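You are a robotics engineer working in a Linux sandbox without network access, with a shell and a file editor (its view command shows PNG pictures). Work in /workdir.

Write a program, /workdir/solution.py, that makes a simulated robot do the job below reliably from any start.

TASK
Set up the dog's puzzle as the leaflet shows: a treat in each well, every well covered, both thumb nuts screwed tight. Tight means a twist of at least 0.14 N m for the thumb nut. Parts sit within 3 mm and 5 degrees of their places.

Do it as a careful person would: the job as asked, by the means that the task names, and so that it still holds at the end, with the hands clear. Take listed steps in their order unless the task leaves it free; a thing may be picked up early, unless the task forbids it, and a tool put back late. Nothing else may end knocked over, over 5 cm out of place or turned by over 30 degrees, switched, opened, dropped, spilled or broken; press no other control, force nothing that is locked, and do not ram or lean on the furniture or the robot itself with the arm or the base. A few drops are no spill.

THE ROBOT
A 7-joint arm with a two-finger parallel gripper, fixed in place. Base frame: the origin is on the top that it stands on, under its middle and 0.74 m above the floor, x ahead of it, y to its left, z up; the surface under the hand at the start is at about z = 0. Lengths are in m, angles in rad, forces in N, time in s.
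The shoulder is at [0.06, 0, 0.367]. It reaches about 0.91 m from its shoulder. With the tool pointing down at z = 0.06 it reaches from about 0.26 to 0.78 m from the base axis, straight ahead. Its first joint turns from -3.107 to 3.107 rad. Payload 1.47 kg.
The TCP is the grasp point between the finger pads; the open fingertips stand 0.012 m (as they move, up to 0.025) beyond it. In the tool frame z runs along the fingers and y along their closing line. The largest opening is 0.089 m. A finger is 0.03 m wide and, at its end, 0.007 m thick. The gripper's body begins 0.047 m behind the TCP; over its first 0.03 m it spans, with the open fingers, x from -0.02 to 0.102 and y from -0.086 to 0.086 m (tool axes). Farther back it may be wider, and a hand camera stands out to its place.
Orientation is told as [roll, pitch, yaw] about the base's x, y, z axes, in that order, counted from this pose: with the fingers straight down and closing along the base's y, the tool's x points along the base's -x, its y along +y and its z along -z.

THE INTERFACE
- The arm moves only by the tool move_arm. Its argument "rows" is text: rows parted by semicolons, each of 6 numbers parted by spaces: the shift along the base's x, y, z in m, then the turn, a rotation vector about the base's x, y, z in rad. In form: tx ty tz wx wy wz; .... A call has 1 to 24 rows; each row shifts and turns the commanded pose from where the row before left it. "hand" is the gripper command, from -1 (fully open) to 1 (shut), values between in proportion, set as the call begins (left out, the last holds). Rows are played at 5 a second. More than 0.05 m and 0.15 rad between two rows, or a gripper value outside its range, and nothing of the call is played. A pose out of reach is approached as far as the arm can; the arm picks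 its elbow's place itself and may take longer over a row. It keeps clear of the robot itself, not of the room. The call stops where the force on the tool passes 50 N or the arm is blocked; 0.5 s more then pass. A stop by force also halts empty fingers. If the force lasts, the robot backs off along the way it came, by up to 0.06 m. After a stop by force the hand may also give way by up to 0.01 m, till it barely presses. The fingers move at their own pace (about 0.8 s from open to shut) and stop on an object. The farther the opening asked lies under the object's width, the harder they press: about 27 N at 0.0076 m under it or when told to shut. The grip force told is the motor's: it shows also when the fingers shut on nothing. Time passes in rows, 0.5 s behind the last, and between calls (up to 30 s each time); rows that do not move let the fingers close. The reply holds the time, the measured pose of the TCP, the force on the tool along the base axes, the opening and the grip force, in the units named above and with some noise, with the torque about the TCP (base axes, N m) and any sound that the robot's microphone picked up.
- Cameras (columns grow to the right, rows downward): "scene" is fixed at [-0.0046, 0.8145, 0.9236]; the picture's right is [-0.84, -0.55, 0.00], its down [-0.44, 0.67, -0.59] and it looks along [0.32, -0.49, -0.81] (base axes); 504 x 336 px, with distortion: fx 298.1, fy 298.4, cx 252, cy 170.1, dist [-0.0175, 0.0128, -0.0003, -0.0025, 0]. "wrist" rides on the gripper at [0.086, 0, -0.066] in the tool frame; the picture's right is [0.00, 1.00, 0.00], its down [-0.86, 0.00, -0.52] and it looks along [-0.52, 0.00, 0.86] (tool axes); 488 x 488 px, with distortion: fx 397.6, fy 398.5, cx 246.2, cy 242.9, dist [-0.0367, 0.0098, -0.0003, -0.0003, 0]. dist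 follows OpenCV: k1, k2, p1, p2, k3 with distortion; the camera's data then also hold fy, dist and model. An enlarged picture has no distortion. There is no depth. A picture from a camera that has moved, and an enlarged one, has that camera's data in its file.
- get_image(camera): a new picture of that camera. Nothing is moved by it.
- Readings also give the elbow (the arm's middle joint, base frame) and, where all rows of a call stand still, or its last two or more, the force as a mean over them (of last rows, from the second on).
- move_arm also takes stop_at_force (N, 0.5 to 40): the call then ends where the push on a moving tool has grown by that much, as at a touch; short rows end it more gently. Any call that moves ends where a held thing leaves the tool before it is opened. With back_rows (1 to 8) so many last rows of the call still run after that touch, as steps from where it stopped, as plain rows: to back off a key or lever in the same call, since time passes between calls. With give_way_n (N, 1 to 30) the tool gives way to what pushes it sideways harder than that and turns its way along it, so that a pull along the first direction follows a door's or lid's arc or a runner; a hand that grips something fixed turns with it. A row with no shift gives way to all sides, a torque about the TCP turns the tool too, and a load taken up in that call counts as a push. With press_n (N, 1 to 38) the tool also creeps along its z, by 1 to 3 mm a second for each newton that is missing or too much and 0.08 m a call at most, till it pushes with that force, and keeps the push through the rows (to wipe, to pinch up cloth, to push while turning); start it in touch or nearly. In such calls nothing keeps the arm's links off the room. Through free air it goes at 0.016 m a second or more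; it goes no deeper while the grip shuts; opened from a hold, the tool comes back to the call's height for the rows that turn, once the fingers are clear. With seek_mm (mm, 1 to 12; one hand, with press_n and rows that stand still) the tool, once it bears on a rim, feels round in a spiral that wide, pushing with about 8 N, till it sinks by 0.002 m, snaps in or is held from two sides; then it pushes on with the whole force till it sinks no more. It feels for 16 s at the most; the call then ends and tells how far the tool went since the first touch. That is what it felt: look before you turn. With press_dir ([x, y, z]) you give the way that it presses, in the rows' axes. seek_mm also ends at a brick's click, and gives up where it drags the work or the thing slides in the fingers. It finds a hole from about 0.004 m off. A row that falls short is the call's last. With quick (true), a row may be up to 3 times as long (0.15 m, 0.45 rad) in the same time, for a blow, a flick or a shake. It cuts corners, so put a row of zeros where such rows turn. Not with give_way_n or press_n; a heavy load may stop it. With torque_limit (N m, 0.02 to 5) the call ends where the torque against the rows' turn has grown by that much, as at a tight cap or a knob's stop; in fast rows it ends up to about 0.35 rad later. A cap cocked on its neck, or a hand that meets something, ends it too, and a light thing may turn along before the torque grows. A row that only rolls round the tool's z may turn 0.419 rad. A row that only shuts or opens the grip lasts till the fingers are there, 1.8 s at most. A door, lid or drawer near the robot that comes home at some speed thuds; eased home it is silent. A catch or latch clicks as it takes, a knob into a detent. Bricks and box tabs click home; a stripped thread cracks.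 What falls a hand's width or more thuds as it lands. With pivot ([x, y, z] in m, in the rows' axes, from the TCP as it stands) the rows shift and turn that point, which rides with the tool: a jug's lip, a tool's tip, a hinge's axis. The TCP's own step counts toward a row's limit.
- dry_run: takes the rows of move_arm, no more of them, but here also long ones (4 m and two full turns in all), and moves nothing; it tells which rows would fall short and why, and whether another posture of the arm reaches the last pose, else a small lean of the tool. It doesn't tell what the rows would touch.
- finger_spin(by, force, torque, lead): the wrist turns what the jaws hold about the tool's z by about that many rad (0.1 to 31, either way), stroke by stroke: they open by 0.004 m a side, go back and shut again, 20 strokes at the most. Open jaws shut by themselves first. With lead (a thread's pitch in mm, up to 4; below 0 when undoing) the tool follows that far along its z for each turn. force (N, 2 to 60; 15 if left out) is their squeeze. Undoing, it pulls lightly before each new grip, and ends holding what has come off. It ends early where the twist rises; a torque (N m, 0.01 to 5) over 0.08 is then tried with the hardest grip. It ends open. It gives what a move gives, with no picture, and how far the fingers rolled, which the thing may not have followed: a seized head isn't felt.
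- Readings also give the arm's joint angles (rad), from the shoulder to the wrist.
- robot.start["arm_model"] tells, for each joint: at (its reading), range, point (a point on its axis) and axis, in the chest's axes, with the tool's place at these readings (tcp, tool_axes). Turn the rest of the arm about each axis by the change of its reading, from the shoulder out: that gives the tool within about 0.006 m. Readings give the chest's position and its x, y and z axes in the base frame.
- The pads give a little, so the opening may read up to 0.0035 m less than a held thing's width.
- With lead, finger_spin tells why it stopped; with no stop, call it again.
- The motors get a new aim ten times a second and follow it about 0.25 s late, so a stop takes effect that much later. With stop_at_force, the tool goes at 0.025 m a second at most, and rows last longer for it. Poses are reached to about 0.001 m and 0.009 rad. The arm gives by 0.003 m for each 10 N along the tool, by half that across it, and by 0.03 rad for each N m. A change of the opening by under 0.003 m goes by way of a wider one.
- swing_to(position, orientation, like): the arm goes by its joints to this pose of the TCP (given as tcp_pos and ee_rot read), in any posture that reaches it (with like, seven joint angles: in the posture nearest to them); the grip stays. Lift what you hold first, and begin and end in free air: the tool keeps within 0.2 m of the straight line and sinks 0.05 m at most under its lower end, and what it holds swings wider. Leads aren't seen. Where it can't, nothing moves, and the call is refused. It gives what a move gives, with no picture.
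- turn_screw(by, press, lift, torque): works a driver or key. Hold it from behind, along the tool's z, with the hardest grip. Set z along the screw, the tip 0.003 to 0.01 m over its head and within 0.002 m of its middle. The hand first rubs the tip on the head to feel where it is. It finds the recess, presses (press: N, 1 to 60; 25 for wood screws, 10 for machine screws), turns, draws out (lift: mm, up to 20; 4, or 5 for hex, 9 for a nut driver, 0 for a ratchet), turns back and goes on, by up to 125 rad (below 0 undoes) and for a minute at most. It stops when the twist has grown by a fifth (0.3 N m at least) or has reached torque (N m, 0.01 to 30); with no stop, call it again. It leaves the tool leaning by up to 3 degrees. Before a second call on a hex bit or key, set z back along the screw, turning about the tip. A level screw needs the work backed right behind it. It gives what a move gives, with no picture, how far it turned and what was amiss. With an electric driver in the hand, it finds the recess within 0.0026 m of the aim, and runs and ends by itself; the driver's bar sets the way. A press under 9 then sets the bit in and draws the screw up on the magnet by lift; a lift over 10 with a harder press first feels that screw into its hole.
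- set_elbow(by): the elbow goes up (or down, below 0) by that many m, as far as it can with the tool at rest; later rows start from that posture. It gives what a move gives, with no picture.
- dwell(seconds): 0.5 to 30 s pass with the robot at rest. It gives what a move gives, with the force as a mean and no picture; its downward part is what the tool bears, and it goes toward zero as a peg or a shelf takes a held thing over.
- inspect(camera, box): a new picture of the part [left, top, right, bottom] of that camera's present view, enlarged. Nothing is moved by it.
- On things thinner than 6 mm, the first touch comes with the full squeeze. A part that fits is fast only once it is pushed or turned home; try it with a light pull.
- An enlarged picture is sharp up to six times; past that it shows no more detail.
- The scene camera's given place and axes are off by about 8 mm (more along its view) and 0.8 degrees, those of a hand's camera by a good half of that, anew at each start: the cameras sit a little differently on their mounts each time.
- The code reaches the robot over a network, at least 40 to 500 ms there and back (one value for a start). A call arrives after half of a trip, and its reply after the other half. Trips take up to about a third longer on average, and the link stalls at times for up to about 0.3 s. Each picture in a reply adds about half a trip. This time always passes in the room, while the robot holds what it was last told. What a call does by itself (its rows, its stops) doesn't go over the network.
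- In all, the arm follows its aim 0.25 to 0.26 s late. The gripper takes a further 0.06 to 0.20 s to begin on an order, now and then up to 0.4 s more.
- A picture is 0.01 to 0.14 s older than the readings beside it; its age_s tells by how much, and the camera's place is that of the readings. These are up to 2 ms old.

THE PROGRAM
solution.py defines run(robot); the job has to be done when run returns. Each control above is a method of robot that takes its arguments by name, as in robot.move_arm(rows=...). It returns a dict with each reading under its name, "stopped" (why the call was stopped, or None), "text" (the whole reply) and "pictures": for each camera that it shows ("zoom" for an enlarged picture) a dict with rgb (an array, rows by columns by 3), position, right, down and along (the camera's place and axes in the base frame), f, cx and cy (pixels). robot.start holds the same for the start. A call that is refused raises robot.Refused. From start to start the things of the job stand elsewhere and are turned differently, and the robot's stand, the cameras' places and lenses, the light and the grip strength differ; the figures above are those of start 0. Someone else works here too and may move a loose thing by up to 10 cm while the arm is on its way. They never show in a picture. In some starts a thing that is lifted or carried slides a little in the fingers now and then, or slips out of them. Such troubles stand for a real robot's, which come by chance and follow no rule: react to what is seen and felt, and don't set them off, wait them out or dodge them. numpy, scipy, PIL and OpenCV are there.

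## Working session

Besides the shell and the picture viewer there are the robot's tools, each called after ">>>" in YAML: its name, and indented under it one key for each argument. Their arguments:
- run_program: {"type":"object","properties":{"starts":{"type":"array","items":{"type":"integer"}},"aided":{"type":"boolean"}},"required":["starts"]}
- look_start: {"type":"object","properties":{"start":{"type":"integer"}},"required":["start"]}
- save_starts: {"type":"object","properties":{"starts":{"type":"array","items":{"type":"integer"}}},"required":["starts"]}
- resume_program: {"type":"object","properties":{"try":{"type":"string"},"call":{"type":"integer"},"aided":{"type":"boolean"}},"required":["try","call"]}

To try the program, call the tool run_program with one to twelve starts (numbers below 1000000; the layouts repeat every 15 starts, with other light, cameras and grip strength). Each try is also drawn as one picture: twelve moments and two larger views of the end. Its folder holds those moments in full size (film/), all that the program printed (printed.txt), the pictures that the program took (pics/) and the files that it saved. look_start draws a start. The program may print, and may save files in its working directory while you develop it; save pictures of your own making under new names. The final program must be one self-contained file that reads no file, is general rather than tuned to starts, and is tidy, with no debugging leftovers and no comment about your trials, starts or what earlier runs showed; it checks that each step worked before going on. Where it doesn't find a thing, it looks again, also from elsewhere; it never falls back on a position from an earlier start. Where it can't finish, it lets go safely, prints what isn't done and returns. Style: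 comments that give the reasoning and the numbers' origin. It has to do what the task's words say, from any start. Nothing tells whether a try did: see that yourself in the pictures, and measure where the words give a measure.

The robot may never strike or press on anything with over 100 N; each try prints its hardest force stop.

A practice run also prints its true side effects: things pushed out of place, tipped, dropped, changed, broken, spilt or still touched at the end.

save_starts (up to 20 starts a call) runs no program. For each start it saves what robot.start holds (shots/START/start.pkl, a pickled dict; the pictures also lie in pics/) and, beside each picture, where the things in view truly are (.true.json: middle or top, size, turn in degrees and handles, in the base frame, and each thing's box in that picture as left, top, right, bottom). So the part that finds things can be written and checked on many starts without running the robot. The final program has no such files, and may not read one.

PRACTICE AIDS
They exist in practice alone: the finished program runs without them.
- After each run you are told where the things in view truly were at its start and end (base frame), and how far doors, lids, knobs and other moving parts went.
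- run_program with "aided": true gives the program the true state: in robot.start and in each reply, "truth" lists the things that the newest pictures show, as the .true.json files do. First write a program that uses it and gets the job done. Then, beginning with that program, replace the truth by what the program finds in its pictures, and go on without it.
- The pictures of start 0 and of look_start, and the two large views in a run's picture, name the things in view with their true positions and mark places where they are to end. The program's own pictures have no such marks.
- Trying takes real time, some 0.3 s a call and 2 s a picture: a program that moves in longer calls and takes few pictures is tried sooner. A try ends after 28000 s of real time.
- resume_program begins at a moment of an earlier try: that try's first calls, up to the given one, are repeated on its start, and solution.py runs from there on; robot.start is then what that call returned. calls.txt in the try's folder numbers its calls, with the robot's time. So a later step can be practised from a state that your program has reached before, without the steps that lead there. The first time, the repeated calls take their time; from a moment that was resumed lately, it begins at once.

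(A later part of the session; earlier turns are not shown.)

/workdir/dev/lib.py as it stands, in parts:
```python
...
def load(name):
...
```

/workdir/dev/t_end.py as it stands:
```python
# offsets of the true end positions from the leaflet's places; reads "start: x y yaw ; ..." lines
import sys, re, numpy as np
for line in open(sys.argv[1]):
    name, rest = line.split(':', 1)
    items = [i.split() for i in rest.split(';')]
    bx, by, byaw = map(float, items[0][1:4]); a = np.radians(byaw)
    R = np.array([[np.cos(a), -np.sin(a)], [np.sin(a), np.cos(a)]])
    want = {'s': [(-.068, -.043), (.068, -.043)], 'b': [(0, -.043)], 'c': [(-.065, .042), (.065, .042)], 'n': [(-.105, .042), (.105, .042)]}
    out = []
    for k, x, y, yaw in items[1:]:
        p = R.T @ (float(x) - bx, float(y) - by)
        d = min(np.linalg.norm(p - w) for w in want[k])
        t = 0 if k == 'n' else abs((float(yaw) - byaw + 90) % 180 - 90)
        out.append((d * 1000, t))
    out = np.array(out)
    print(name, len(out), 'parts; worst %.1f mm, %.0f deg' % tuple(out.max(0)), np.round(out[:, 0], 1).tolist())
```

```bash
cd /workdir && cat > my/end060.txt <<'E'
396: B 0.539 -0.247 -54; s 0.464 -0.218 -53; c 0.61 -0.275 127; s 0.544 -0.327 126; c 0.534 -0.17 -54; b 0.504 -0.273 -54; n 0.635 -0.307 0
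397: B 0.451 -0.117 -45; s 0.373 -0.1 -45; c 0.527 -0.132 135; s 0.47 -0.196 135; c 0.435 -0.042 -45; b 0.422 -0.148 -45; n 0.406 -0.013 0; n 0.555 -0.161 0
398: B 0.325 -0.278 -91; s 0.282 -0.346 89; c 0.368 -0.214 -91; s 0.283 -0.21 -90; c 0.367 -0.344 89; b 0.283 -0.278 -91; n 0.369 -0.173 0; n 0.366 -0.383 0
399: B 0.304 -0.39 -92; s 0.259 -0.457 88; c 0.343 -0.456 88; s 0.264 -0.321 -93; c 0.348 -0.326 -92; b 0.262 -0.389 -92; n 0.35 -0.286 0; n 0.342 -0.496 0
400: B 0.328 0.299 -8; s 0.39 0.248 172; c 0.398 0.333 172; s 0.254 0.267 -8; c 0.27 0.35 -8; b 0.323 0.257 172; n 0.438 0.327 0; n 0.23 0.355 0
401: B 0.435 0.342 92; s 0.476 0.411 92; c 0.391 0.406 -88; s 0.48 0.276 92; c 0.395 0.275 92; b 0.478 0.343 91; n 0.39 0.445 0; n 0.397 0.235 0
402: B 0.442 -0.145 42; s 0.42 -0.222 42; c 0.366 -0.157 41; s 0.522 -0.132 41; c 0.463 -0.07 -139; b 0.471 -0.177 -139; n 0.336 -0.183 0; n 0.493 -0.044 0
403: B 0.35 0.249 0; s 0.418 0.206 -180; c 0.284 0.291 0; s 0.282 0.205 0; c 0.415 0.29 -180; b 0.35 0.206 0; n 0.245 0.291 0; n 0.455 0.291 0
404: B 0.295 -0.306 -89; s 0.253 -0.374 -89; c 0.337 -0.37 91; s 0.252 -0.239 91; c 0.336 -0.24 -89; b 0.252 -0.307 -89; n 0.338 -0.411 0; n 0.336 -0.201 0
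405: B 0.299 0.295 -90; s 0.256 0.227 90; c 0.341 0.36 -89; s 0.256 0.363 90; c 0.341 0.23 90; b 0.255 0.296 -90; n 0.341 0.19 0; n 0.341 0.4 0
E
python3 dev/t_end.py my/end060.txt; ls runs/060_start396 runs/060_start396/pics | head -20; tail -5 runs/060_start396/calls.txt | cut -c1-200; cat dev/sheet.py
```

```text
396 6 parts; worst 1.2 mm, 1 deg [0.8, 1.2, 0.3, 0.8, 0.8, 0.4]
397 7 parts; worst 1.5 mm, 0 deg [0.8, 1.3, 1.4, 0.7, 1.5, 0.5, 0.6]
398 7 parts; worst 1.4 mm, 1 deg [1.4, 0.3, 0.8, 1.2, 1.2, 0.8, 1.1]
399 7 parts; worst 1.1 mm, 1 deg [0.6, 0.8, 0.8, 0.6, 1.1, 0.6, 0.5]
400 7 parts; worst 1.5 mm, 0 deg [1.2, 1.5, 1.3, 0.6, 1.1, 1.0, 0.2]
401 7 parts; worst 0.8 mm, 1 deg [0.6, 0.6, 0.6, 0.6, 0.5, 0.8, 0.7]
402 7 parts; worst 1.2 mm, 1 deg [0.5, 0.5, 0.9, 0.9, 0.2, 1.1, 1.2]
403 7 parts; worst 1.0 mm, 0 deg [0.0, 1.0, 1.0, 1.0, 0.0, 0.0, 0.0]
404 7 parts; worst 1.2 mm, 0 deg [0.8, 1.2, 1.2, 0.3, 0.2, 1.1, 1.1]
405 7 parts; worst 1.4 mm, 1 deg [0.0, 0.0, 0.0, 0.0, 1.4, 0.0, 0.0]
runs/060_start396:
calls.txt
film
film.png
pics
printed.txt
solution.py

runs/060_start396/pics:
000_scene.json
000_scene.png
000_wrist.json
000_wrist.png
009_wrist.json
009_wrist.png
012_wrist.json
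012_wrist.png
016_wrist.json
016_wrist.png
019_wrist.json
523 1162.3 s move_arm
524 1163.1 s move_arm
525 1164.5 s move_arm
526 1164.6 s get_image
527 1165.9 s move_arm
import sys,glob,cv2,numpy as np
d=sys.argv[1]; a,b=int(sys.argv[2]),int(sys.argv[3])
fs=[f for f in sorted(glob.glob(f'runs/{d}/pics/*_wrist.png')) if a<=int(f.split('/')[-1].split('_')[0])<=b]
ims=[]
S=int(sys.argv[4]) if len(sys.argv)>4 else 244
for f in fs:
    im=cv2.resize(cv2.imread(f),(S,S),interpolation=cv2.INTER_AREA); cv2.putText(im,f.split('/')[-1].split('_')[0],(3,16),0,0.55,(255,255,255),2); ims.append(im)
n=max(1,1500//S)
while len(ims)%n: ims.append(np.zeros_like(ims[0]))
cv2.imwrite('my/sheet.png',np.vstack([np.hstack(ims[i:i+n]) for i in range(0,len(ims),n)]))
```

View /workdir/runs/060_start396/film.png

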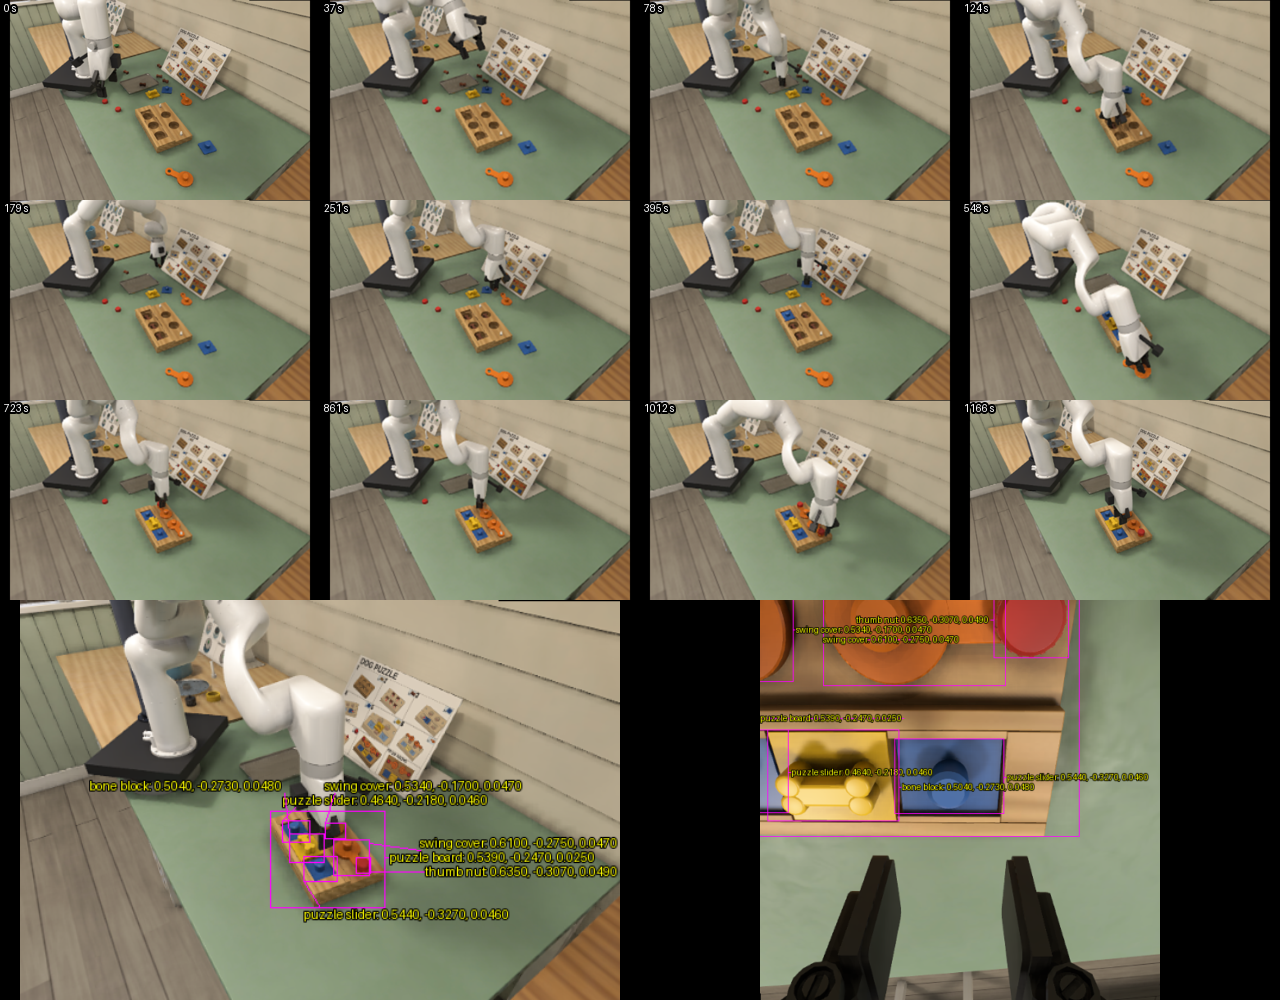

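```bash
cd /workdir && cat > dev/lastpics.py <<'E'
import sys,glob,cv2,numpy as np
ims=[]
for d in sorted(glob.glob(f'runs/{sys.argv[1]}_*')):
    f=sorted(glob.glob(d+'/pics/*_wrist.png'))[-1]
    im=cv2.resize(cv2.imread(f),(310,310),interpolation=cv2.INTER_AREA); cv2.putText(im,d[-3:]+' '+f.split('/')[-1][:3],(3,16),0,0.55,(255,255,255),2); ims.append(im)
while len(ims)%5: ims.append(np.zeros_like(ims[0]))
cv2.imwrite('my/last.png',np.vstack([np.hstack(ims[i:i+5]) for i in range(0,len(ims),5)]))
E
python3 dev/lastpics.py 060; ls runs/060_start396/pics/*_wrist.png | wc -l; ls runs/060_start396/pics/*_wrist.png | tail -3; grep -c get_image runs/060_start396/calls.txt; ls runs/060_start396/film
```

```text
99
runs/060_start396/pics/575_wrist.png
runs/060_start396/pics/576_wrist.png
runs/060_start396/pics/583_wrist.png
98
00_0s.png
01_37s.png
02_78s.png
03_124s.png
04_179s.png
05_251s.png
06_395s.png
07_548s.png
08_723s.png
09_861s.png
10_1012s.png
11_1166s.png
```

View /workdir/my/last.png

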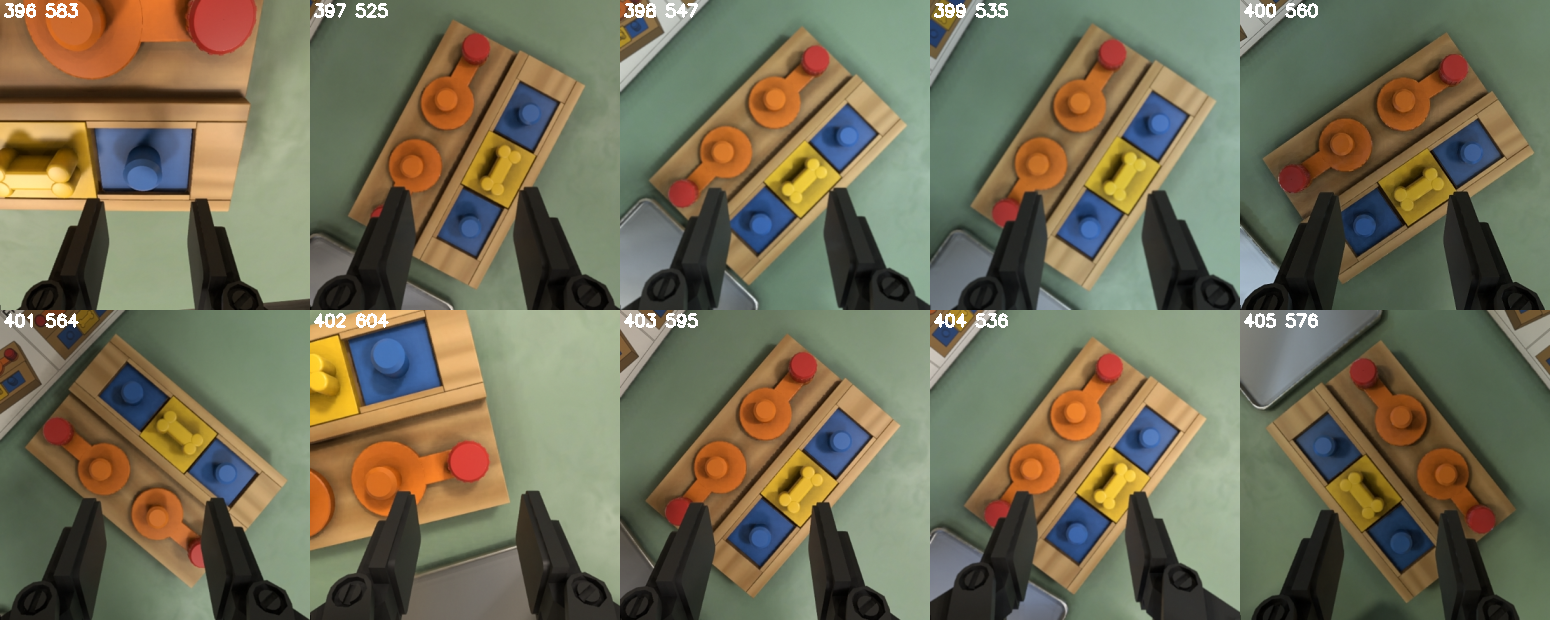

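```bash
cd /workdir && cat > dev/wells.py <<'E'
import sys,glob,cv2,json,numpy as np
rows=[];S=128
for d in sorted(glob.glob(f'runs/{sys.argv[1]}_*')):
    fs=sorted(glob.glob(d+'/pics/*_wrist.png')); groups=[];cur=[];over=None
    for f in fs:
        im=cv2.imread(f); h,s,v=cv2.split(cv2.cvtColor(im,cv2.COLOR_BGR2HSV)); z=json.load(open(f[:-3]+'json'))['position'][2]
        wood=((h>8)&(h<24)&(s>70)).mean(); blue=((h>98)&(h<120)&(s>120)).mean()
        if z>0.28 and wood>0.1: over=f
        if wood>0.25 and z<0.2: cur.append((f,blue))
        elif cur: groups.append(cur);cur=[]
    pick=[]
    for g in groups:
        if len(g)<3: continue
        if g[0][1]>0.03 and g[1][1]>0.03: break
        pick.append(g[-1][0])
    print(d[-3:],len(pick),end='; ')
    ims=[cv2.resize(cv2.imread(f)[90:400,90:400],(S,S),interpolation=cv2.INTER_AREA) for f in pick[:5]]
    ims=[cv2.convertScaleAbs(i,alpha=1.5) for i in ims]
    while len(ims)<5: ims.append(np.zeros((S,S,3),np.uint8))
    ims.append(cv2.resize(cv2.imread(over),(S,S),interpolation=cv2.INTER_AREA))
    r=np.hstack(ims); cv2.putText(r,d[-3:],(3,14),0,0.5,(255,255,255),2); rows.append(r)
while len(rows)%2: rows.append(np.zeros_like(rows[0]))
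cv2.imwrite('my/wells.png',np.vstack([np.hstack(rows[i:i+2]) for i in range(0,len(rows),2)]))
E
python3 dev/wells.py 060
```

```text
396 5; 397 5; 398 4; 399 5; 400 5; 401 5; 402 5; 403 5; 404 5; 405 5; 
```

View /workdir/my/wells.png

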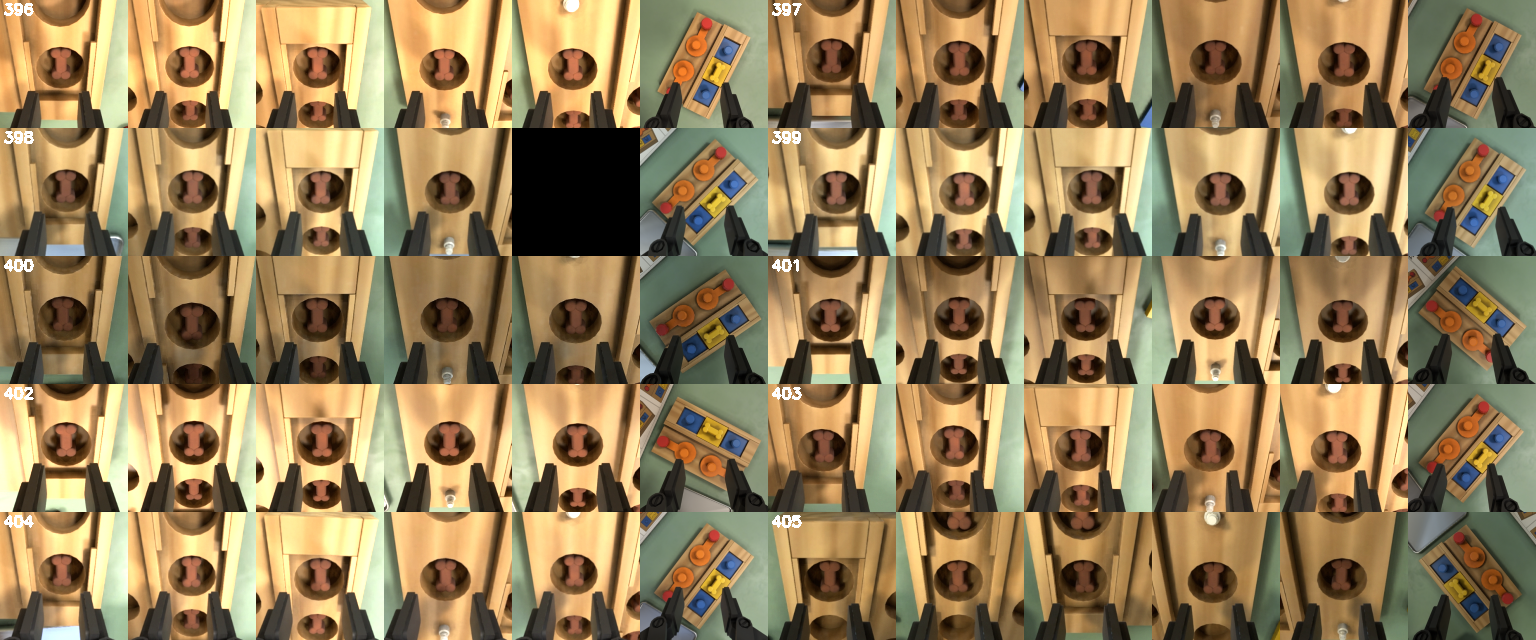

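```bash
cd /workdir && python3 dev/sheet.py 060_start398 150 230 125 && cp my/sheet.png my/s1.png && python3 dev/sheet.py 060_start396 40 600 125 && cp my/sheet.png my/s2.png && python3 -c "
import cv2,numpy as np
cv2.imwrite('my/sheet.png',np.vstack([cv2.imread('my/s1.png'),cv2.imread('my/s2.png')]))"; grep -n "left the tool" runs/060_start405/calls.txt runs/060_start396/calls.txt | cut -c1-200
```

```text
(no output)
```

View /workdir/my/sheet.png

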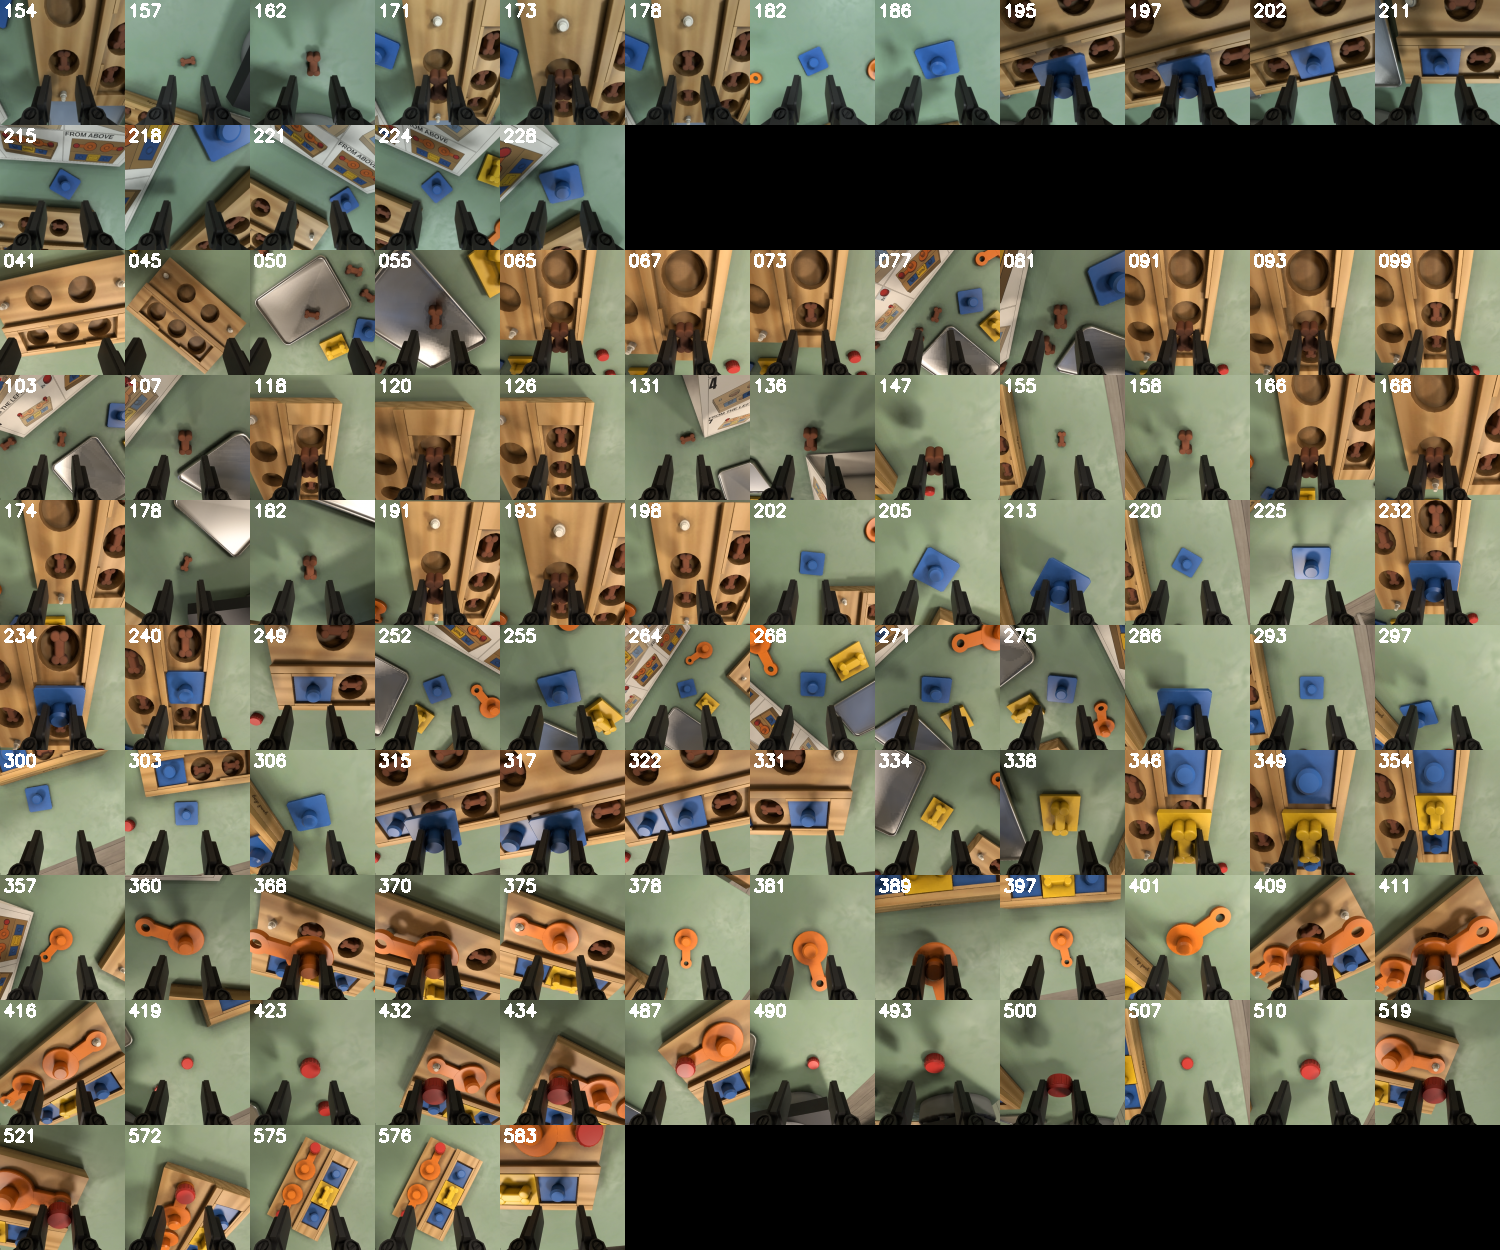

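>>> run_program:
  starts: [406,407,408,409,410,1013,2024,3036,4049,5061]
  aided: false

```text
start 406: the program ran to its end; ended at 1082 s after 493 calls; force stops 0; side effects: none; picture: runs/061_start406/film.png
truly, at the start (base frame, m): puzzle board middle [0.333, -0.163, 0.025], turned 141.0 degrees; bone treat middle [0.38, 0.111, 0.008], turned 154.0 degrees; bone treat middle [0.239, 0.201, 0.012], turned 124.0 degrees; bone treat middle [0.185, 0.284, 0.008], turned 175.0 degrees; bone treat middle [0.537, 0.022, 0.008], turned 175.0 degrees; bone treat middle [0.474, -0.019, 0.008], turned 96.0 degrees; puzzle slider middle [0.645, -0.361, 0.014], turned -60.0 degrees; swing cover middle [0.598, -0.504, 0.015], turned -161.0 degrees; puzzle slider middle [0.547, -0.261, 0.014], turned 32.0 degrees; swing cover middle [0.639, -0.186, 0.015], turned 148.0 degrees; bone block middle [0.774, -0.293, 0.016], turned 70.0 degrees; thumb nut middle [0.465, 0.068, 0.008], turned -168.0 degrees; thumb nut middle [0.352, 0.249, 0.008], turned 124.0 degrees; dog puzzle leaflet middle [0.644, 0.137, 0.133], turned -45.0 degrees; treat tray middle [0.222, 0.12, 0.005], turned -43.0 degrees
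truly, at the end (base frame, m): puzzle board middle [0.333, -0.163, 0.025], turned 141.0 degrees; puzzle slider middle [0.307, -0.087, 0.046], turned -40.0 degrees; swing cover middle [0.256, -0.154, 0.047], turned -40.0 degrees; puzzle slider middle [0.413, -0.173, 0.046], turned -39.0 degrees; swing cover middle [0.357, -0.237, 0.047], turned 140.0 degrees; bone block middle [0.361, -0.13, 0.048], turned 141.0 degrees; thumb nut middle [0.387, -0.262, 0.049], turned -121.0 degrees; thumb nut middle [0.225, -0.129, 0.049], turned 137.0 degrees; treat tray middle [0.222, 0.12, 0.005], turned -43.0 degrees
Setback: stopped in row 21: the held thing left the tool; the commanded pose is now the measured one.
The puzzle is set up.

start 407: the program ran to its end; ended at 1250 s after 481 calls; force stops 0; side effects: none; picture: runs/061_start407/film.png
truly, at the start (base frame, m): puzzle board middle [0.389, -0.035, 0.025], turned -45.0 degrees; bone treat middle [0.365, 0.203, 0.008], turned -178.0 degrees; bone treat middle [0.184, -0.169, 0.008], turned -88.0 degrees; bone treat middle [0.401, 0.134, 0.008], turned 49.0 degrees; bone treat middle [0.542, 0.029, 0.008], turned 81.0 degrees; puzzle slider middle [0.39, -0.241, 0.014], turned -52.0 degrees; swing cover middle [0.809, -0.273, 0.015], turned -169.0 degrees; puzzle slider middle [0.514, -0.208, 0.014], turned -105.0 degrees; swing cover middle [0.792, -0.108, 0.015], turned -169.0 degrees; bone block middle [0.632, -0.075, 0.016], turned 20.0 degrees; thumb nut middle [0.356, 0.272, 0.008], turned -46.0 degrees
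truly, at the end (base frame, m): puzzle board middle [0.389, -0.036, 0.025], turned -45.0 degrees; puzzle slider middle [0.31, -0.018, 0.046], turned -45.0 degrees; swing cover middle [0.465, -0.052, 0.047], turned 135.0 degrees; puzzle slider middle [0.406, -0.114, 0.046], turned -45.0 degrees; swing cover middle [0.372, 0.04, 0.047], turned -45.0 degrees; bone block middle [0.359, -0.066, 0.048], turned -45.0 degrees; thumb nut middle [0.493, -0.08, 0.049], turned -124.0 degrees; thumb nut middle [0.344, 0.068, 0.049], turned 13.0 degrees; treat tray middle [0.216, 0.145, 0.005], turned -45.0 degrees; dog puzzle leaflet middle [0.617, 0.197, 0.133], turned -45.0 degrees
Setback: the slider has been moved.
The puzzle is set up.

start 408: the program ran to its end; ended at 1080 s after 477 calls; force stops 0; side effects: none; picture: runs/061_start408/film.png
truly, at the start (base frame, m): puzzle board middle [0.443, -0.147, 0.025], turned -46.0 degrees; bone treat middle [0.381, 0.237, 0.008], turned 162.0 degrees; bone treat middle [0.228, 0.047, 0.012], turned -50.0 degrees; bone treat middle [0.197, -0.139, 0.008], turned 139.0 degrees; bone treat middle [0.334, 0.055, 0.012], turned 23.0 degrees; bone treat middle [0.279, -0.191, 0.008], turned -173.0 degrees; puzzle slider middle [0.32, -0.313, 0.014], turned 86.0 degrees; swing cover middle [0.577, -0.409, 0.015], turned -115.0 degrees; puzzle slider middle [0.726, -0.17, 0.014], turned 17.0 degrees; swing cover middle [0.707, -0.298, 0.015], turned 155.0 degrees; bone block middle [0.492, 0.018, 0.016], turned -65.0 degrees; thumb nut middle [0.444, 0.114, 0.008], turned 124.0 degrees; treat tray middle [0.251, 0.039, 0.005], turned -45.0 degrees; dog puzzle leaflet middle [0.618, 0.123, 0.133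], turned -45.0 degrees
truly, at the end (base frame, m): puzzle board middle [0.442, -0.148, 0.025], turned -46.0 degrees; puzzle slider middle [0.365, -0.129, 0.046], turned 133.0 degrees; swing cover middle [0.427, -0.072, 0.047], turned -46.0 degrees; puzzle slider middle [0.458, -0.227, 0.046], turned -47.0 degrees; swing cover middle [0.517, -0.166, 0.047], turned 134.0 degrees; bone block middle [0.411, -0.178, 0.048], turned -46.0 degrees; thumb nut middle [0.4, -0.043, 0.049], turned -34.0 degrees; thumb nut middle [0.544, -0.195, 0.049], turned -153.0 degrees; treat tray middle [0.251, 0.039, 0.005], turned -45.0 degrees; dog puzzle leaflet middle [0.618, 0.123, 0.133], turned -45.0 degrees
Setback: the fingers missed the slider.
The puzzle is set up.

start 409: the program ran to its end; ended at 1224 s after 554 calls; force stops 0; side effects: none; picture: runs/061_start409/film.png
truly, at the start (base frame, m): puzzle board middle [0.431, 0.123, 0.025], turned -40.0 degrees; bone treat middle [0.593, 0.009, 0.008], turned 46.0 degrees; bone treat middle [0.337, -0.043, 0.008], turned 67.0 degrees; bone treat middle [0.61, 0.263, 0.012], turned 137.0 degrees; bone treat middle [0.642, 0.052, 0.008], turned -106.0 degrees; bone treat middle [0.385, -0.12, 0.008], turned -108.0 degrees; puzzle slider middle [0.175, 0.108, 0.014], turned -7.0 degrees; swing cover middle [0.142, -0.15, 0.015], turned -146.0 degrees; puzzle slider middle [0.247, 0.002, 0.014], turned 79.0 degrees; swing cover middle [0.181, -0.281, 0.015], turned 108.0 degrees; bone block middle [0.29, -0.164, 0.016], turned -114.0 degrees; thumb nut middle [0.737, 0.355, 0.008], turned -124.0 degrees; thumb nut middle [0.783, 0.322, 0.008], turned -61.0 degrees; treat tray middle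 [0.589, 0.283, 0.005], turned -139.0 degrees
truly, at the end (base frame, m): puzzle board middle [0.43, 0.123, 0.025], turned -40.0 degrees; puzzle slider middle [0.455, 0.046, 0.046], turned -40.0 degrees; swing cover middle [0.407, 0.198, 0.047], turned -40.0 degrees; puzzle slider middle [0.352, 0.134, 0.046], turned 140.0 degrees; swing cover middle [0.507, 0.113, 0.047], turned 140.0 degrees; bone block middle [0.404, 0.09, 0.048], turned -40.0 degrees; thumb nut middle [0.377, 0.223, 0.049], turned 7.0 degrees; thumb nut middle [0.538, 0.088, 0.049], turned 21.0 degrees; treat tray middle [0.589, 0.283, 0.005], turned -139.0 degrees; dog puzzle leaflet middle [0.681, -0.112, 0.133], turned -135.0 degrees
Setback: stopped in row 14: the held thing left the tool; the commanded pose is now the measured one.
The puzzle is set up.

start 410: the program ran to its end; ended at 1137 s after 517 calls; force stops 0; side effects: none; picture: runs/061_start410/film.png
truly, at the start (base frame, m): puzzle board middle [0.224, -0.267, 0.025], turned -167.0 degrees; bone treat middle [0.397, 0.135, 0.008], turned -110.0 degrees; bone treat middle [0.159, -0.059, 0.008], turned -33.0 degrees; bone treat middle [0.295, 0.092, 0.008], turned 9.0 degrees; bone treat middle [0.314, -0.001, 0.012], turned -95.0 degrees; bone treat middle [0.479, -0.131, 0.008], turned -11.0 degrees; puzzle slider middle [0.246, -0.504, 0.014], turned -60.0 degrees; swing cover middle [0.182, -0.774, 0.015], turned 140.0 degrees; puzzle slider middle [0.442, -0.229, 0.014], turned 26.0 degrees; swing cover middle [0.498, -0.631, 0.015], turned 30.0 degrees; bone block middle [0.385, -0.457, 0.016], turned -50.0 degrees; treat tray middle [0.305, -0.05, 0.005], turned -90.0 degrees
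truly, at the end (base frame, m): puzzle board middle [0.223, -0.266, 0.025], turned -167.0 degrees; puzzle slider middle [0.28, -0.209, 0.046], turned 13.0 degrees; swing cover middle [0.169, -0.322, 0.047], turned 13.0 degrees; puzzle slider middle [0.148, -0.24, 0.046], turned 13.0 degrees; swing cover middle [0.296, -0.292, 0.047], turned -167.0 degrees; bone block middle [0.214, -0.224, 0.048], turned 13.0 degrees; thumb nut middle [0.13, -0.331, 0.049], turned -97.0 degrees; thumb nut middle [0.335, -0.283, 0.049], turned 147.0 degrees; treat tray middle [0.305, -0.05, 0.005], turned -90.0 degrees; dog puzzle leaflet middle [0.624, -0.25, 0.133], turned -90.0 degrees
Setback: the arm fell short.
The puzzle is set up.

start 1013: the program ran to its end; ended at 1021 s after 454 calls; force stops 0; side effects: none; picture: runs/061_start1013/film.png
truly, at the start (base frame, m): puzzle board middle [0.325, -0.278, 0.025], turned -91.0 degrees; bone treat middle [0.304, -0.065, 0.012], turned -159.0 degrees; bone treat middle [0.103, -0.228, 0.008], turned 119.0 degrees; bone treat middle [0.466, 0.096, 0.008], turned -117.0 degrees; bone treat middle [0.385, 0.001, 0.012], turned -78.0 degrees; bone treat middle [0.452, -0.168, 0.008], turned -78.0 degrees; puzzle slider middle [0.473, -0.327, 0.014], turned 63.0 degrees; swing cover middle [0.063, -0.491, 0.015], turned -2.0 degrees; puzzle slider middle [0.231, -0.592, 0.014], turned 176.0 degrees; swing cover middle [0.426, -0.639, 0.015], turned -18.0 degrees; bone block middle [0.574, -0.532, 0.016], turned 5.0 degrees; thumb nut middle [0.459, -0.005, 0.008], turned 162.0 degrees; thumb nut middle [0.288, 0.088, 0.008], turned -5.0 degrees; dog puzzle leaflet middle [0.624, -0.25, 0.133], turned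 -90.0 degrees; treat tray middle [0.305, -0.05, 0.005], turned -90.0 degrees
truly, at the end (base frame, m): puzzle board middle [0.325, -0.278, 0.025], turned -91.0 degrees; puzzle slider middle [0.283, -0.21, 0.046], turned 89.0 degrees; swing cover middle [0.368, -0.213, 0.047], turned -90.0 degrees; puzzle slider middle [0.281, -0.344, 0.046], turned -90.0 degrees; swing cover middle [0.365, -0.343, 0.047], turned 90.0 degrees; bone block middle [0.282, -0.278, 0.048], turned -91.0 degrees; thumb nut middle [0.368, -0.174, 0.049], turned -146.0 degrees; thumb nut middle [0.365, -0.384, 0.049], turned 11.0 degrees; treat tray middle [0.305, -0.05, 0.005], turned -90.0 degrees; dog puzzle leaflet middle [0.624, -0.25, 0.133], turned -90.0 degrees
The puzzle is set up.

start 2024: the program ran to its end; ended at 1331 s after 676 calls; force stops 0; side effects: none; picture: runs/061_start2024/film.png
truly, at the start (base frame, m): puzzle board middle [0.297, -0.307, 0.025], turned -90.0 degrees; bone treat middle [0.448, -0.279, 0.008], turned 137.0 degrees; bone treat middle [0.276, -0.015, 0.012], turned -72.0 degrees; bone treat middle [0.457, -0.118, 0.008], turned -56.0 degrees; bone treat middle [0.372, -0.086, 0.012], turned -154.0 degrees; bone treat middle [0.35, 0.081, 0.008], turned -36.0 degrees; puzzle slider middle [0.298, -0.689, 0.014], turned -149.0 degrees; swing cover middle [0.079, -0.586, 0.015], turned 18.0 degrees; puzzle slider middle [0.228, -0.529, 0.014], turned 6.0 degrees; swing cover middle [0.466, -0.563, 0.015], turned 46.0 degrees; bone block middle [0.446, -0.404, 0.016], turned 11.0 degrees; thumb nut middle [0.281, 0.129, 0.008], turned -93.0 degrees; thumb nut middle [0.468, 0.108, 0.008], turned 168.0 degrees;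 treat tray middle [0.287, -0.062, 0.005], turned -83.0 degrees
truly, at the end (base frame, m): puzzle board middle [0.295, -0.307, 0.025], turned -90.0 degrees; puzzle slider middle [0.253, -0.375, 0.046], turned -90.0 degrees; swing cover middle [0.337, -0.372, 0.047], turned 90.0 degrees; puzzle slider middle [0.252, -0.239, 0.046], turned 90.0 degrees; swing cover middle [0.337, -0.242, 0.047], turned -89.0 degrees; bone block middle [0.253, -0.308, 0.048], turned -90.0 degrees; thumb nut middle [0.338, -0.412, 0.049], turned -105.0 degrees; thumb nut middle [0.337, -0.202, 0.049], turned -155.0 degrees; treat tray middle [0.288, -0.065, 0.005], turned -84.0 degrees; dog puzzle leaflet middle [0.615, -0.224, 0.133], turned -92.0 degrees
Setback: the swing cover was not found as it had been.
Setback: the swing cover was not found as it had been.
Setback: the swing cover was not found as it had been.
Setback: the swing cover was not found where it fell.
Setback: the swing cover is not in the hand as it was taken.
Setback: the swing cover was not found as it had been.
The puzzle is set up.

start 3036: the program ran to its end; ended at 1168 s after 479 calls; force stops 0; side effects: none; picture: runs/061_start3036/film.png
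truly, at the start (base frame, m): puzzle board middle [0.539, -0.247, 0.025], turned -54.0 degrees; bone treat middle [0.364, 0.078, 0.012], turned -178.0 degrees; bone treat middle [0.493, 0.15, 0.008], turned 156.0 degrees; bone treat middle [0.214, 0.21, 0.008], turned 151.0 degrees; bone treat middle [0.418, 0.34, 0.008], turned 130.0 degrees; bone treat middle [0.443, 0.201, 0.008], turned -2.0 degrees; puzzle slider middle [0.751, -0.332, 0.014], turned 30.0 degrees; swing cover middle [0.647, -0.489, 0.015], turned -17.0 degrees; puzzle slider middle [0.516, 0.059, 0.014], turned 93.0 degrees; swing cover middle [0.63, -0.009, 0.015], turned -66.0 degrees; bone block middle [0.443, -0.003, 0.016], turned 38.0 degrees; thumb nut middle [0.2, -0.118, 0.008], turned 1.0 degrees; thumb nut middle [0.294, -0.168, 0.008], turned 62.0 degrees; treat tray middle [0.336, 0.1, 0.005], turned -47.0 degrees; dog puzzle leaflet middle [0.652, 0.217, 0.133], turned -46.0 degrees
truly, at the end (base frame, m): puzzle board middle [0.538, -0.247, 0.025], turned -54.0 degrees; puzzle slider middle [0.464, -0.218, 0.046], turned -54.0 degrees; swing cover middle [0.611, -0.274, 0.047], turned 127.0 degrees; puzzle slider middle [0.544, -0.327, 0.046], turned 126.0 degrees; swing cover middle [0.533, -0.17, 0.047], turned -54.0 degrees; bone block middle [0.503, -0.272, 0.048], turned -54.0 degrees; thumb nut middle [0.634, -0.306, 0.049], turned 82.0 degrees; thumb nut middle [0.509, -0.137, 0.049], turned 172.0 degrees; treat tray middle [0.336, 0.1, 0.005], turned -47.0 degrees
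The puzzle is set up.

start 4049: the program ran to its end; ended at 1137 s after 475 calls; force stops 0; side effects: none; picture: runs/061_start4049/film.png
truly, at the start (base frame, m): puzzle board middle [0.297, -0.307, 0.025], turned -90.0 degrees; bone treat middle [0.448, -0.279, 0.008], turned 137.0 degrees; bone treat middle [0.276, -0.015, 0.012], turned -72.0 degrees; bone treat middle [0.372, -0.086, 0.012], turned -154.0 degrees; bone treat middle [0.35, 0.081, 0.008], turned -36.0 degrees; puzzle slider middle [0.298, -0.689, 0.014], turned -149.0 degrees; swing cover middle [0.079, -0.586, 0.015], turned 18.0 degrees; puzzle slider middle [0.228, -0.529, 0.014], turned 6.0 degrees; swing cover middle [0.466, -0.563, 0.015], turned 46.0 degrees; bone block middle [0.446, -0.404, 0.016], turned 11.0 degrees; thumb nut middle [0.281, 0.129, 0.008], turned -93.0 degrees; thumb nut middle [0.468, 0.108, 0.008], turned 168.0 degrees
truly, at the end (base frame, m): puzzle board middle [0.296, -0.307, 0.025], turned -90.0 degrees; puzzle slider middle [0.252, -0.374, 0.046], turned -90.0 degrees; swing cover middle [0.337, -0.372, 0.047], turned 90.0 degrees; puzzle slider middle [0.253, -0.239, 0.046], turned 90.0 degrees; swing cover middle [0.339, -0.242, 0.047], turned -90.0 degrees; bone block middle [0.254, -0.308, 0.048], turned -90.0 degrees; thumb nut middle [0.338, -0.412, 0.049], turned -90.0 degrees; thumb nut middle [0.338, -0.202, 0.049], turned -161.0 degrees; treat tray middle [0.289, -0.066, 0.005], turned -84.0 degrees; dog puzzle leaflet middle [0.615, -0.224, 0.133], turned -92.0 degrees
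Setback: stopped in row 20: the held thing left the tool; the commanded pose is now the measured one.
Setback: the swing cover has been moved.
The puzzle is set up.

start 5061: the program ran to its end; ended at 1286 s after 513 calls; force stops 0; side effects: none; picture: runs/061_start5061/film.png
truly, at the start (base frame, m): puzzle board middle [0.539, -0.247, 0.025], turned -54.0 degrees; bone treat middle [0.364, 0.078, 0.012], turned -178.0 degrees; bone treat middle [0.493, 0.15, 0.008], turned 156.0 degrees; bone treat middle [0.214, 0.21, 0.008], turned 151.0 degrees; bone treat middle [0.418, 0.34, 0.008], turned 130.0 degrees; bone treat middle [0.443, 0.201, 0.008], turned -2.0 degrees; puzzle slider middle [0.751, -0.332, 0.014], turned 30.0 degrees; swing cover middle [0.647, -0.489, 0.015], turned -17.0 degrees; puzzle slider middle [0.516, 0.059, 0.014], turned 93.0 degrees; swing cover middle [0.63, -0.009, 0.015], turned -66.0 degrees; bone block middle [0.443, -0.003, 0.016], turned 38.0 degrees; thumb nut middle [0.2, -0.118, 0.008], turned 1.0 degrees; thumb nut middle [0.294, -0.168, 0.008], turned 62.0 degrees
truly, at the end (base frame, m): puzzle board middle [0.539, -0.247, 0.025], turned -54.0 degrees; puzzle slider middle [0.464, -0.217, 0.046], turned -54.0 degrees; swing cover middle [0.534, -0.17, 0.047], turned -53.0 degrees; puzzle slider middle [0.543, -0.326, 0.046], turned 126.0 degrees; swing cover middle [0.611, -0.275, 0.047], turned 126.0 degrees; bone block middle [0.505, -0.272, 0.048], turned -54.0 degrees; thumb nut middle [0.634, -0.308, 0.049], turned 85.0 degrees; thumb nut middle [0.511, -0.138, 0.049], turned 179.0 degrees; treat tray middle [0.336, 0.1, 0.005], turned -47.0 degrees
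Setback: the slider has been moved.
The puzzle is set up.
```

```bash
cd /workdir && cat > my/end061.txt <<'E'
406: B 0.333 -0.163 141; s 0.307 -0.087 -40; c 0.256 -0.154 -40; s 0.413 -0.173 -39; c 0.357 -0.237 140; b 0.361 -0.13 141; n 0.387 -0.262 0; n 0.225 -0.129 0
407: B 0.389 -0.036 -45; s 0.31 -0.018 -45; c 0.465 -0.052 135; s 0.406 -0.114 -45; c 0.372 0.04 -45; b 0.359 -0.066 -45; n 0.493 -0.08 0; n 0.344 0.068 0
408: B 0.442 -0.148 -46; s 0.365 -0.129 133; c 0.427 -0.072 -46; s 0.458 -0.227 -47; c 0.517 -0.166 134; b 0.411 -0.178 -46; n 0.4 -0.043 0; n 0.544 -0.195 0
409: B 0.43 0.123 -40; s 0.455 0.046 -40; c 0.407 0.198 -40; s 0.352 0.134 140; c 0.507 0.113 140; b 0.404 0.09 -40; n 0.377 0.223 0; n 0.538 0.088 0
410: B 0.223 -0.266 -167; s 0.28 -0.209 13; c 0.169 -0.322 13; s 0.148 -0.24 13; c 0.296 -0.292 -167; b 0.214 -0.224 13; n 0.13 -0.331 0; n 0.335 -0.283 0
1013: B 0.325 -0.278 -91; s 0.283 -0.21 89; c 0.368 -0.213 -90; s 0.281 -0.344 -90; c 0.365 -0.343 90; b 0.282 -0.278 -91; n 0.368 -0.174 0; n 0.365 -0.384 0
2024: B 0.295 -0.307 -90; s 0.253 -0.375 -90; c 0.337 -0.372 90; s 0.252 -0.239 90; c 0.337 -0.242 -89; b 0.253 -0.308 -90; n 0.338 -0.412 0; n 0.337 -0.202 0
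3036: B 0.538 -0.247 -54; s 0.464 -0.218 -54; c 0.611 -0.274 127; s 0.544 -0.327 126; c 0.533 -0.17 -54; b 0.503 -0.272 -54; n 0.634 -0.306 0; n 0.509 -0.137 0
4049: B 0.296 -0.307 -90; s 0.252 -0.374 -90; c 0.337 -0.372 90; s 0.253 -0.239 90; c 0.339 -0.242 -90; b 0.254 -0.308 -90; n 0.338 -0.412 0; n 0.338 -0.202 0
5061: B 0.539 -0.247 -54; s 0.464 -0.217 -54; c 0.534 -0.17 -53; s 0.543 -0.326 126; c 0.611 -0.275 126; b 0.505 -0.272 -54; n 0.634 -0.308 0; n 0.511 -0.138 0
E
python3 dev/t_end.py my/end061.txt; python3 dev/sheet.py 061_start2024 300 600 150; python3 dev/wells.py 061
```

```text
406 7 parts; worst 1.2 mm, 1 deg [0.3, 0.7, 0.6, 0.5, 1.0, 1.2, 0.6]
407 7 parts; worst 0.8 mm, 0 deg [0.6, 0.4, 0.8, 0.8, 0.6, 0.6, 0.5]
408 7 parts; worst 1.3 mm, 1 deg [1.2, 0.1, 0.4, 0.6, 0.1, 0.8, 1.3]
409 7 parts; worst 1.7 mm, 0 deg [0.7, 1.1, 1.7, 0.4, 1.6, 0.6, 0.7]
410 7 parts; worst 1.1 mm, 0 deg [0.5, 0.5, 1.1, 0.4, 0.7, 0.5, 0.4]
1013 7 parts; worst 1.3 mm, 1 deg [0.8, 0.8, 1.3, 1.1, 0.8, 0.9, 0.3]
2024 7 parts; worst 1.4 mm, 1 deg [1.0, 0.0, 0.0, 0.0, 1.4, 1.0, 0.0]
3036 7 parts; worst 1.3 mm, 1 deg [1.1, 1.2, 0.9, 0.8, 0.3, 1.3, 1.3]
4049 7 parts; worst 1.4 mm, 0 deg [1.4, 1.0, 0.0, 1.0, 1.4, 0.0, 0.0]
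5061 7 parts; worst 1.7 mm, 1 deg [0.4, 0.8, 1.7, 0.2, 0.8, 1.0, 0.7]
013 5; 024 5; 036 5; 049 5; 406 5; 407 5; 408 5; 409 5; 410 5; 061 5; 
```

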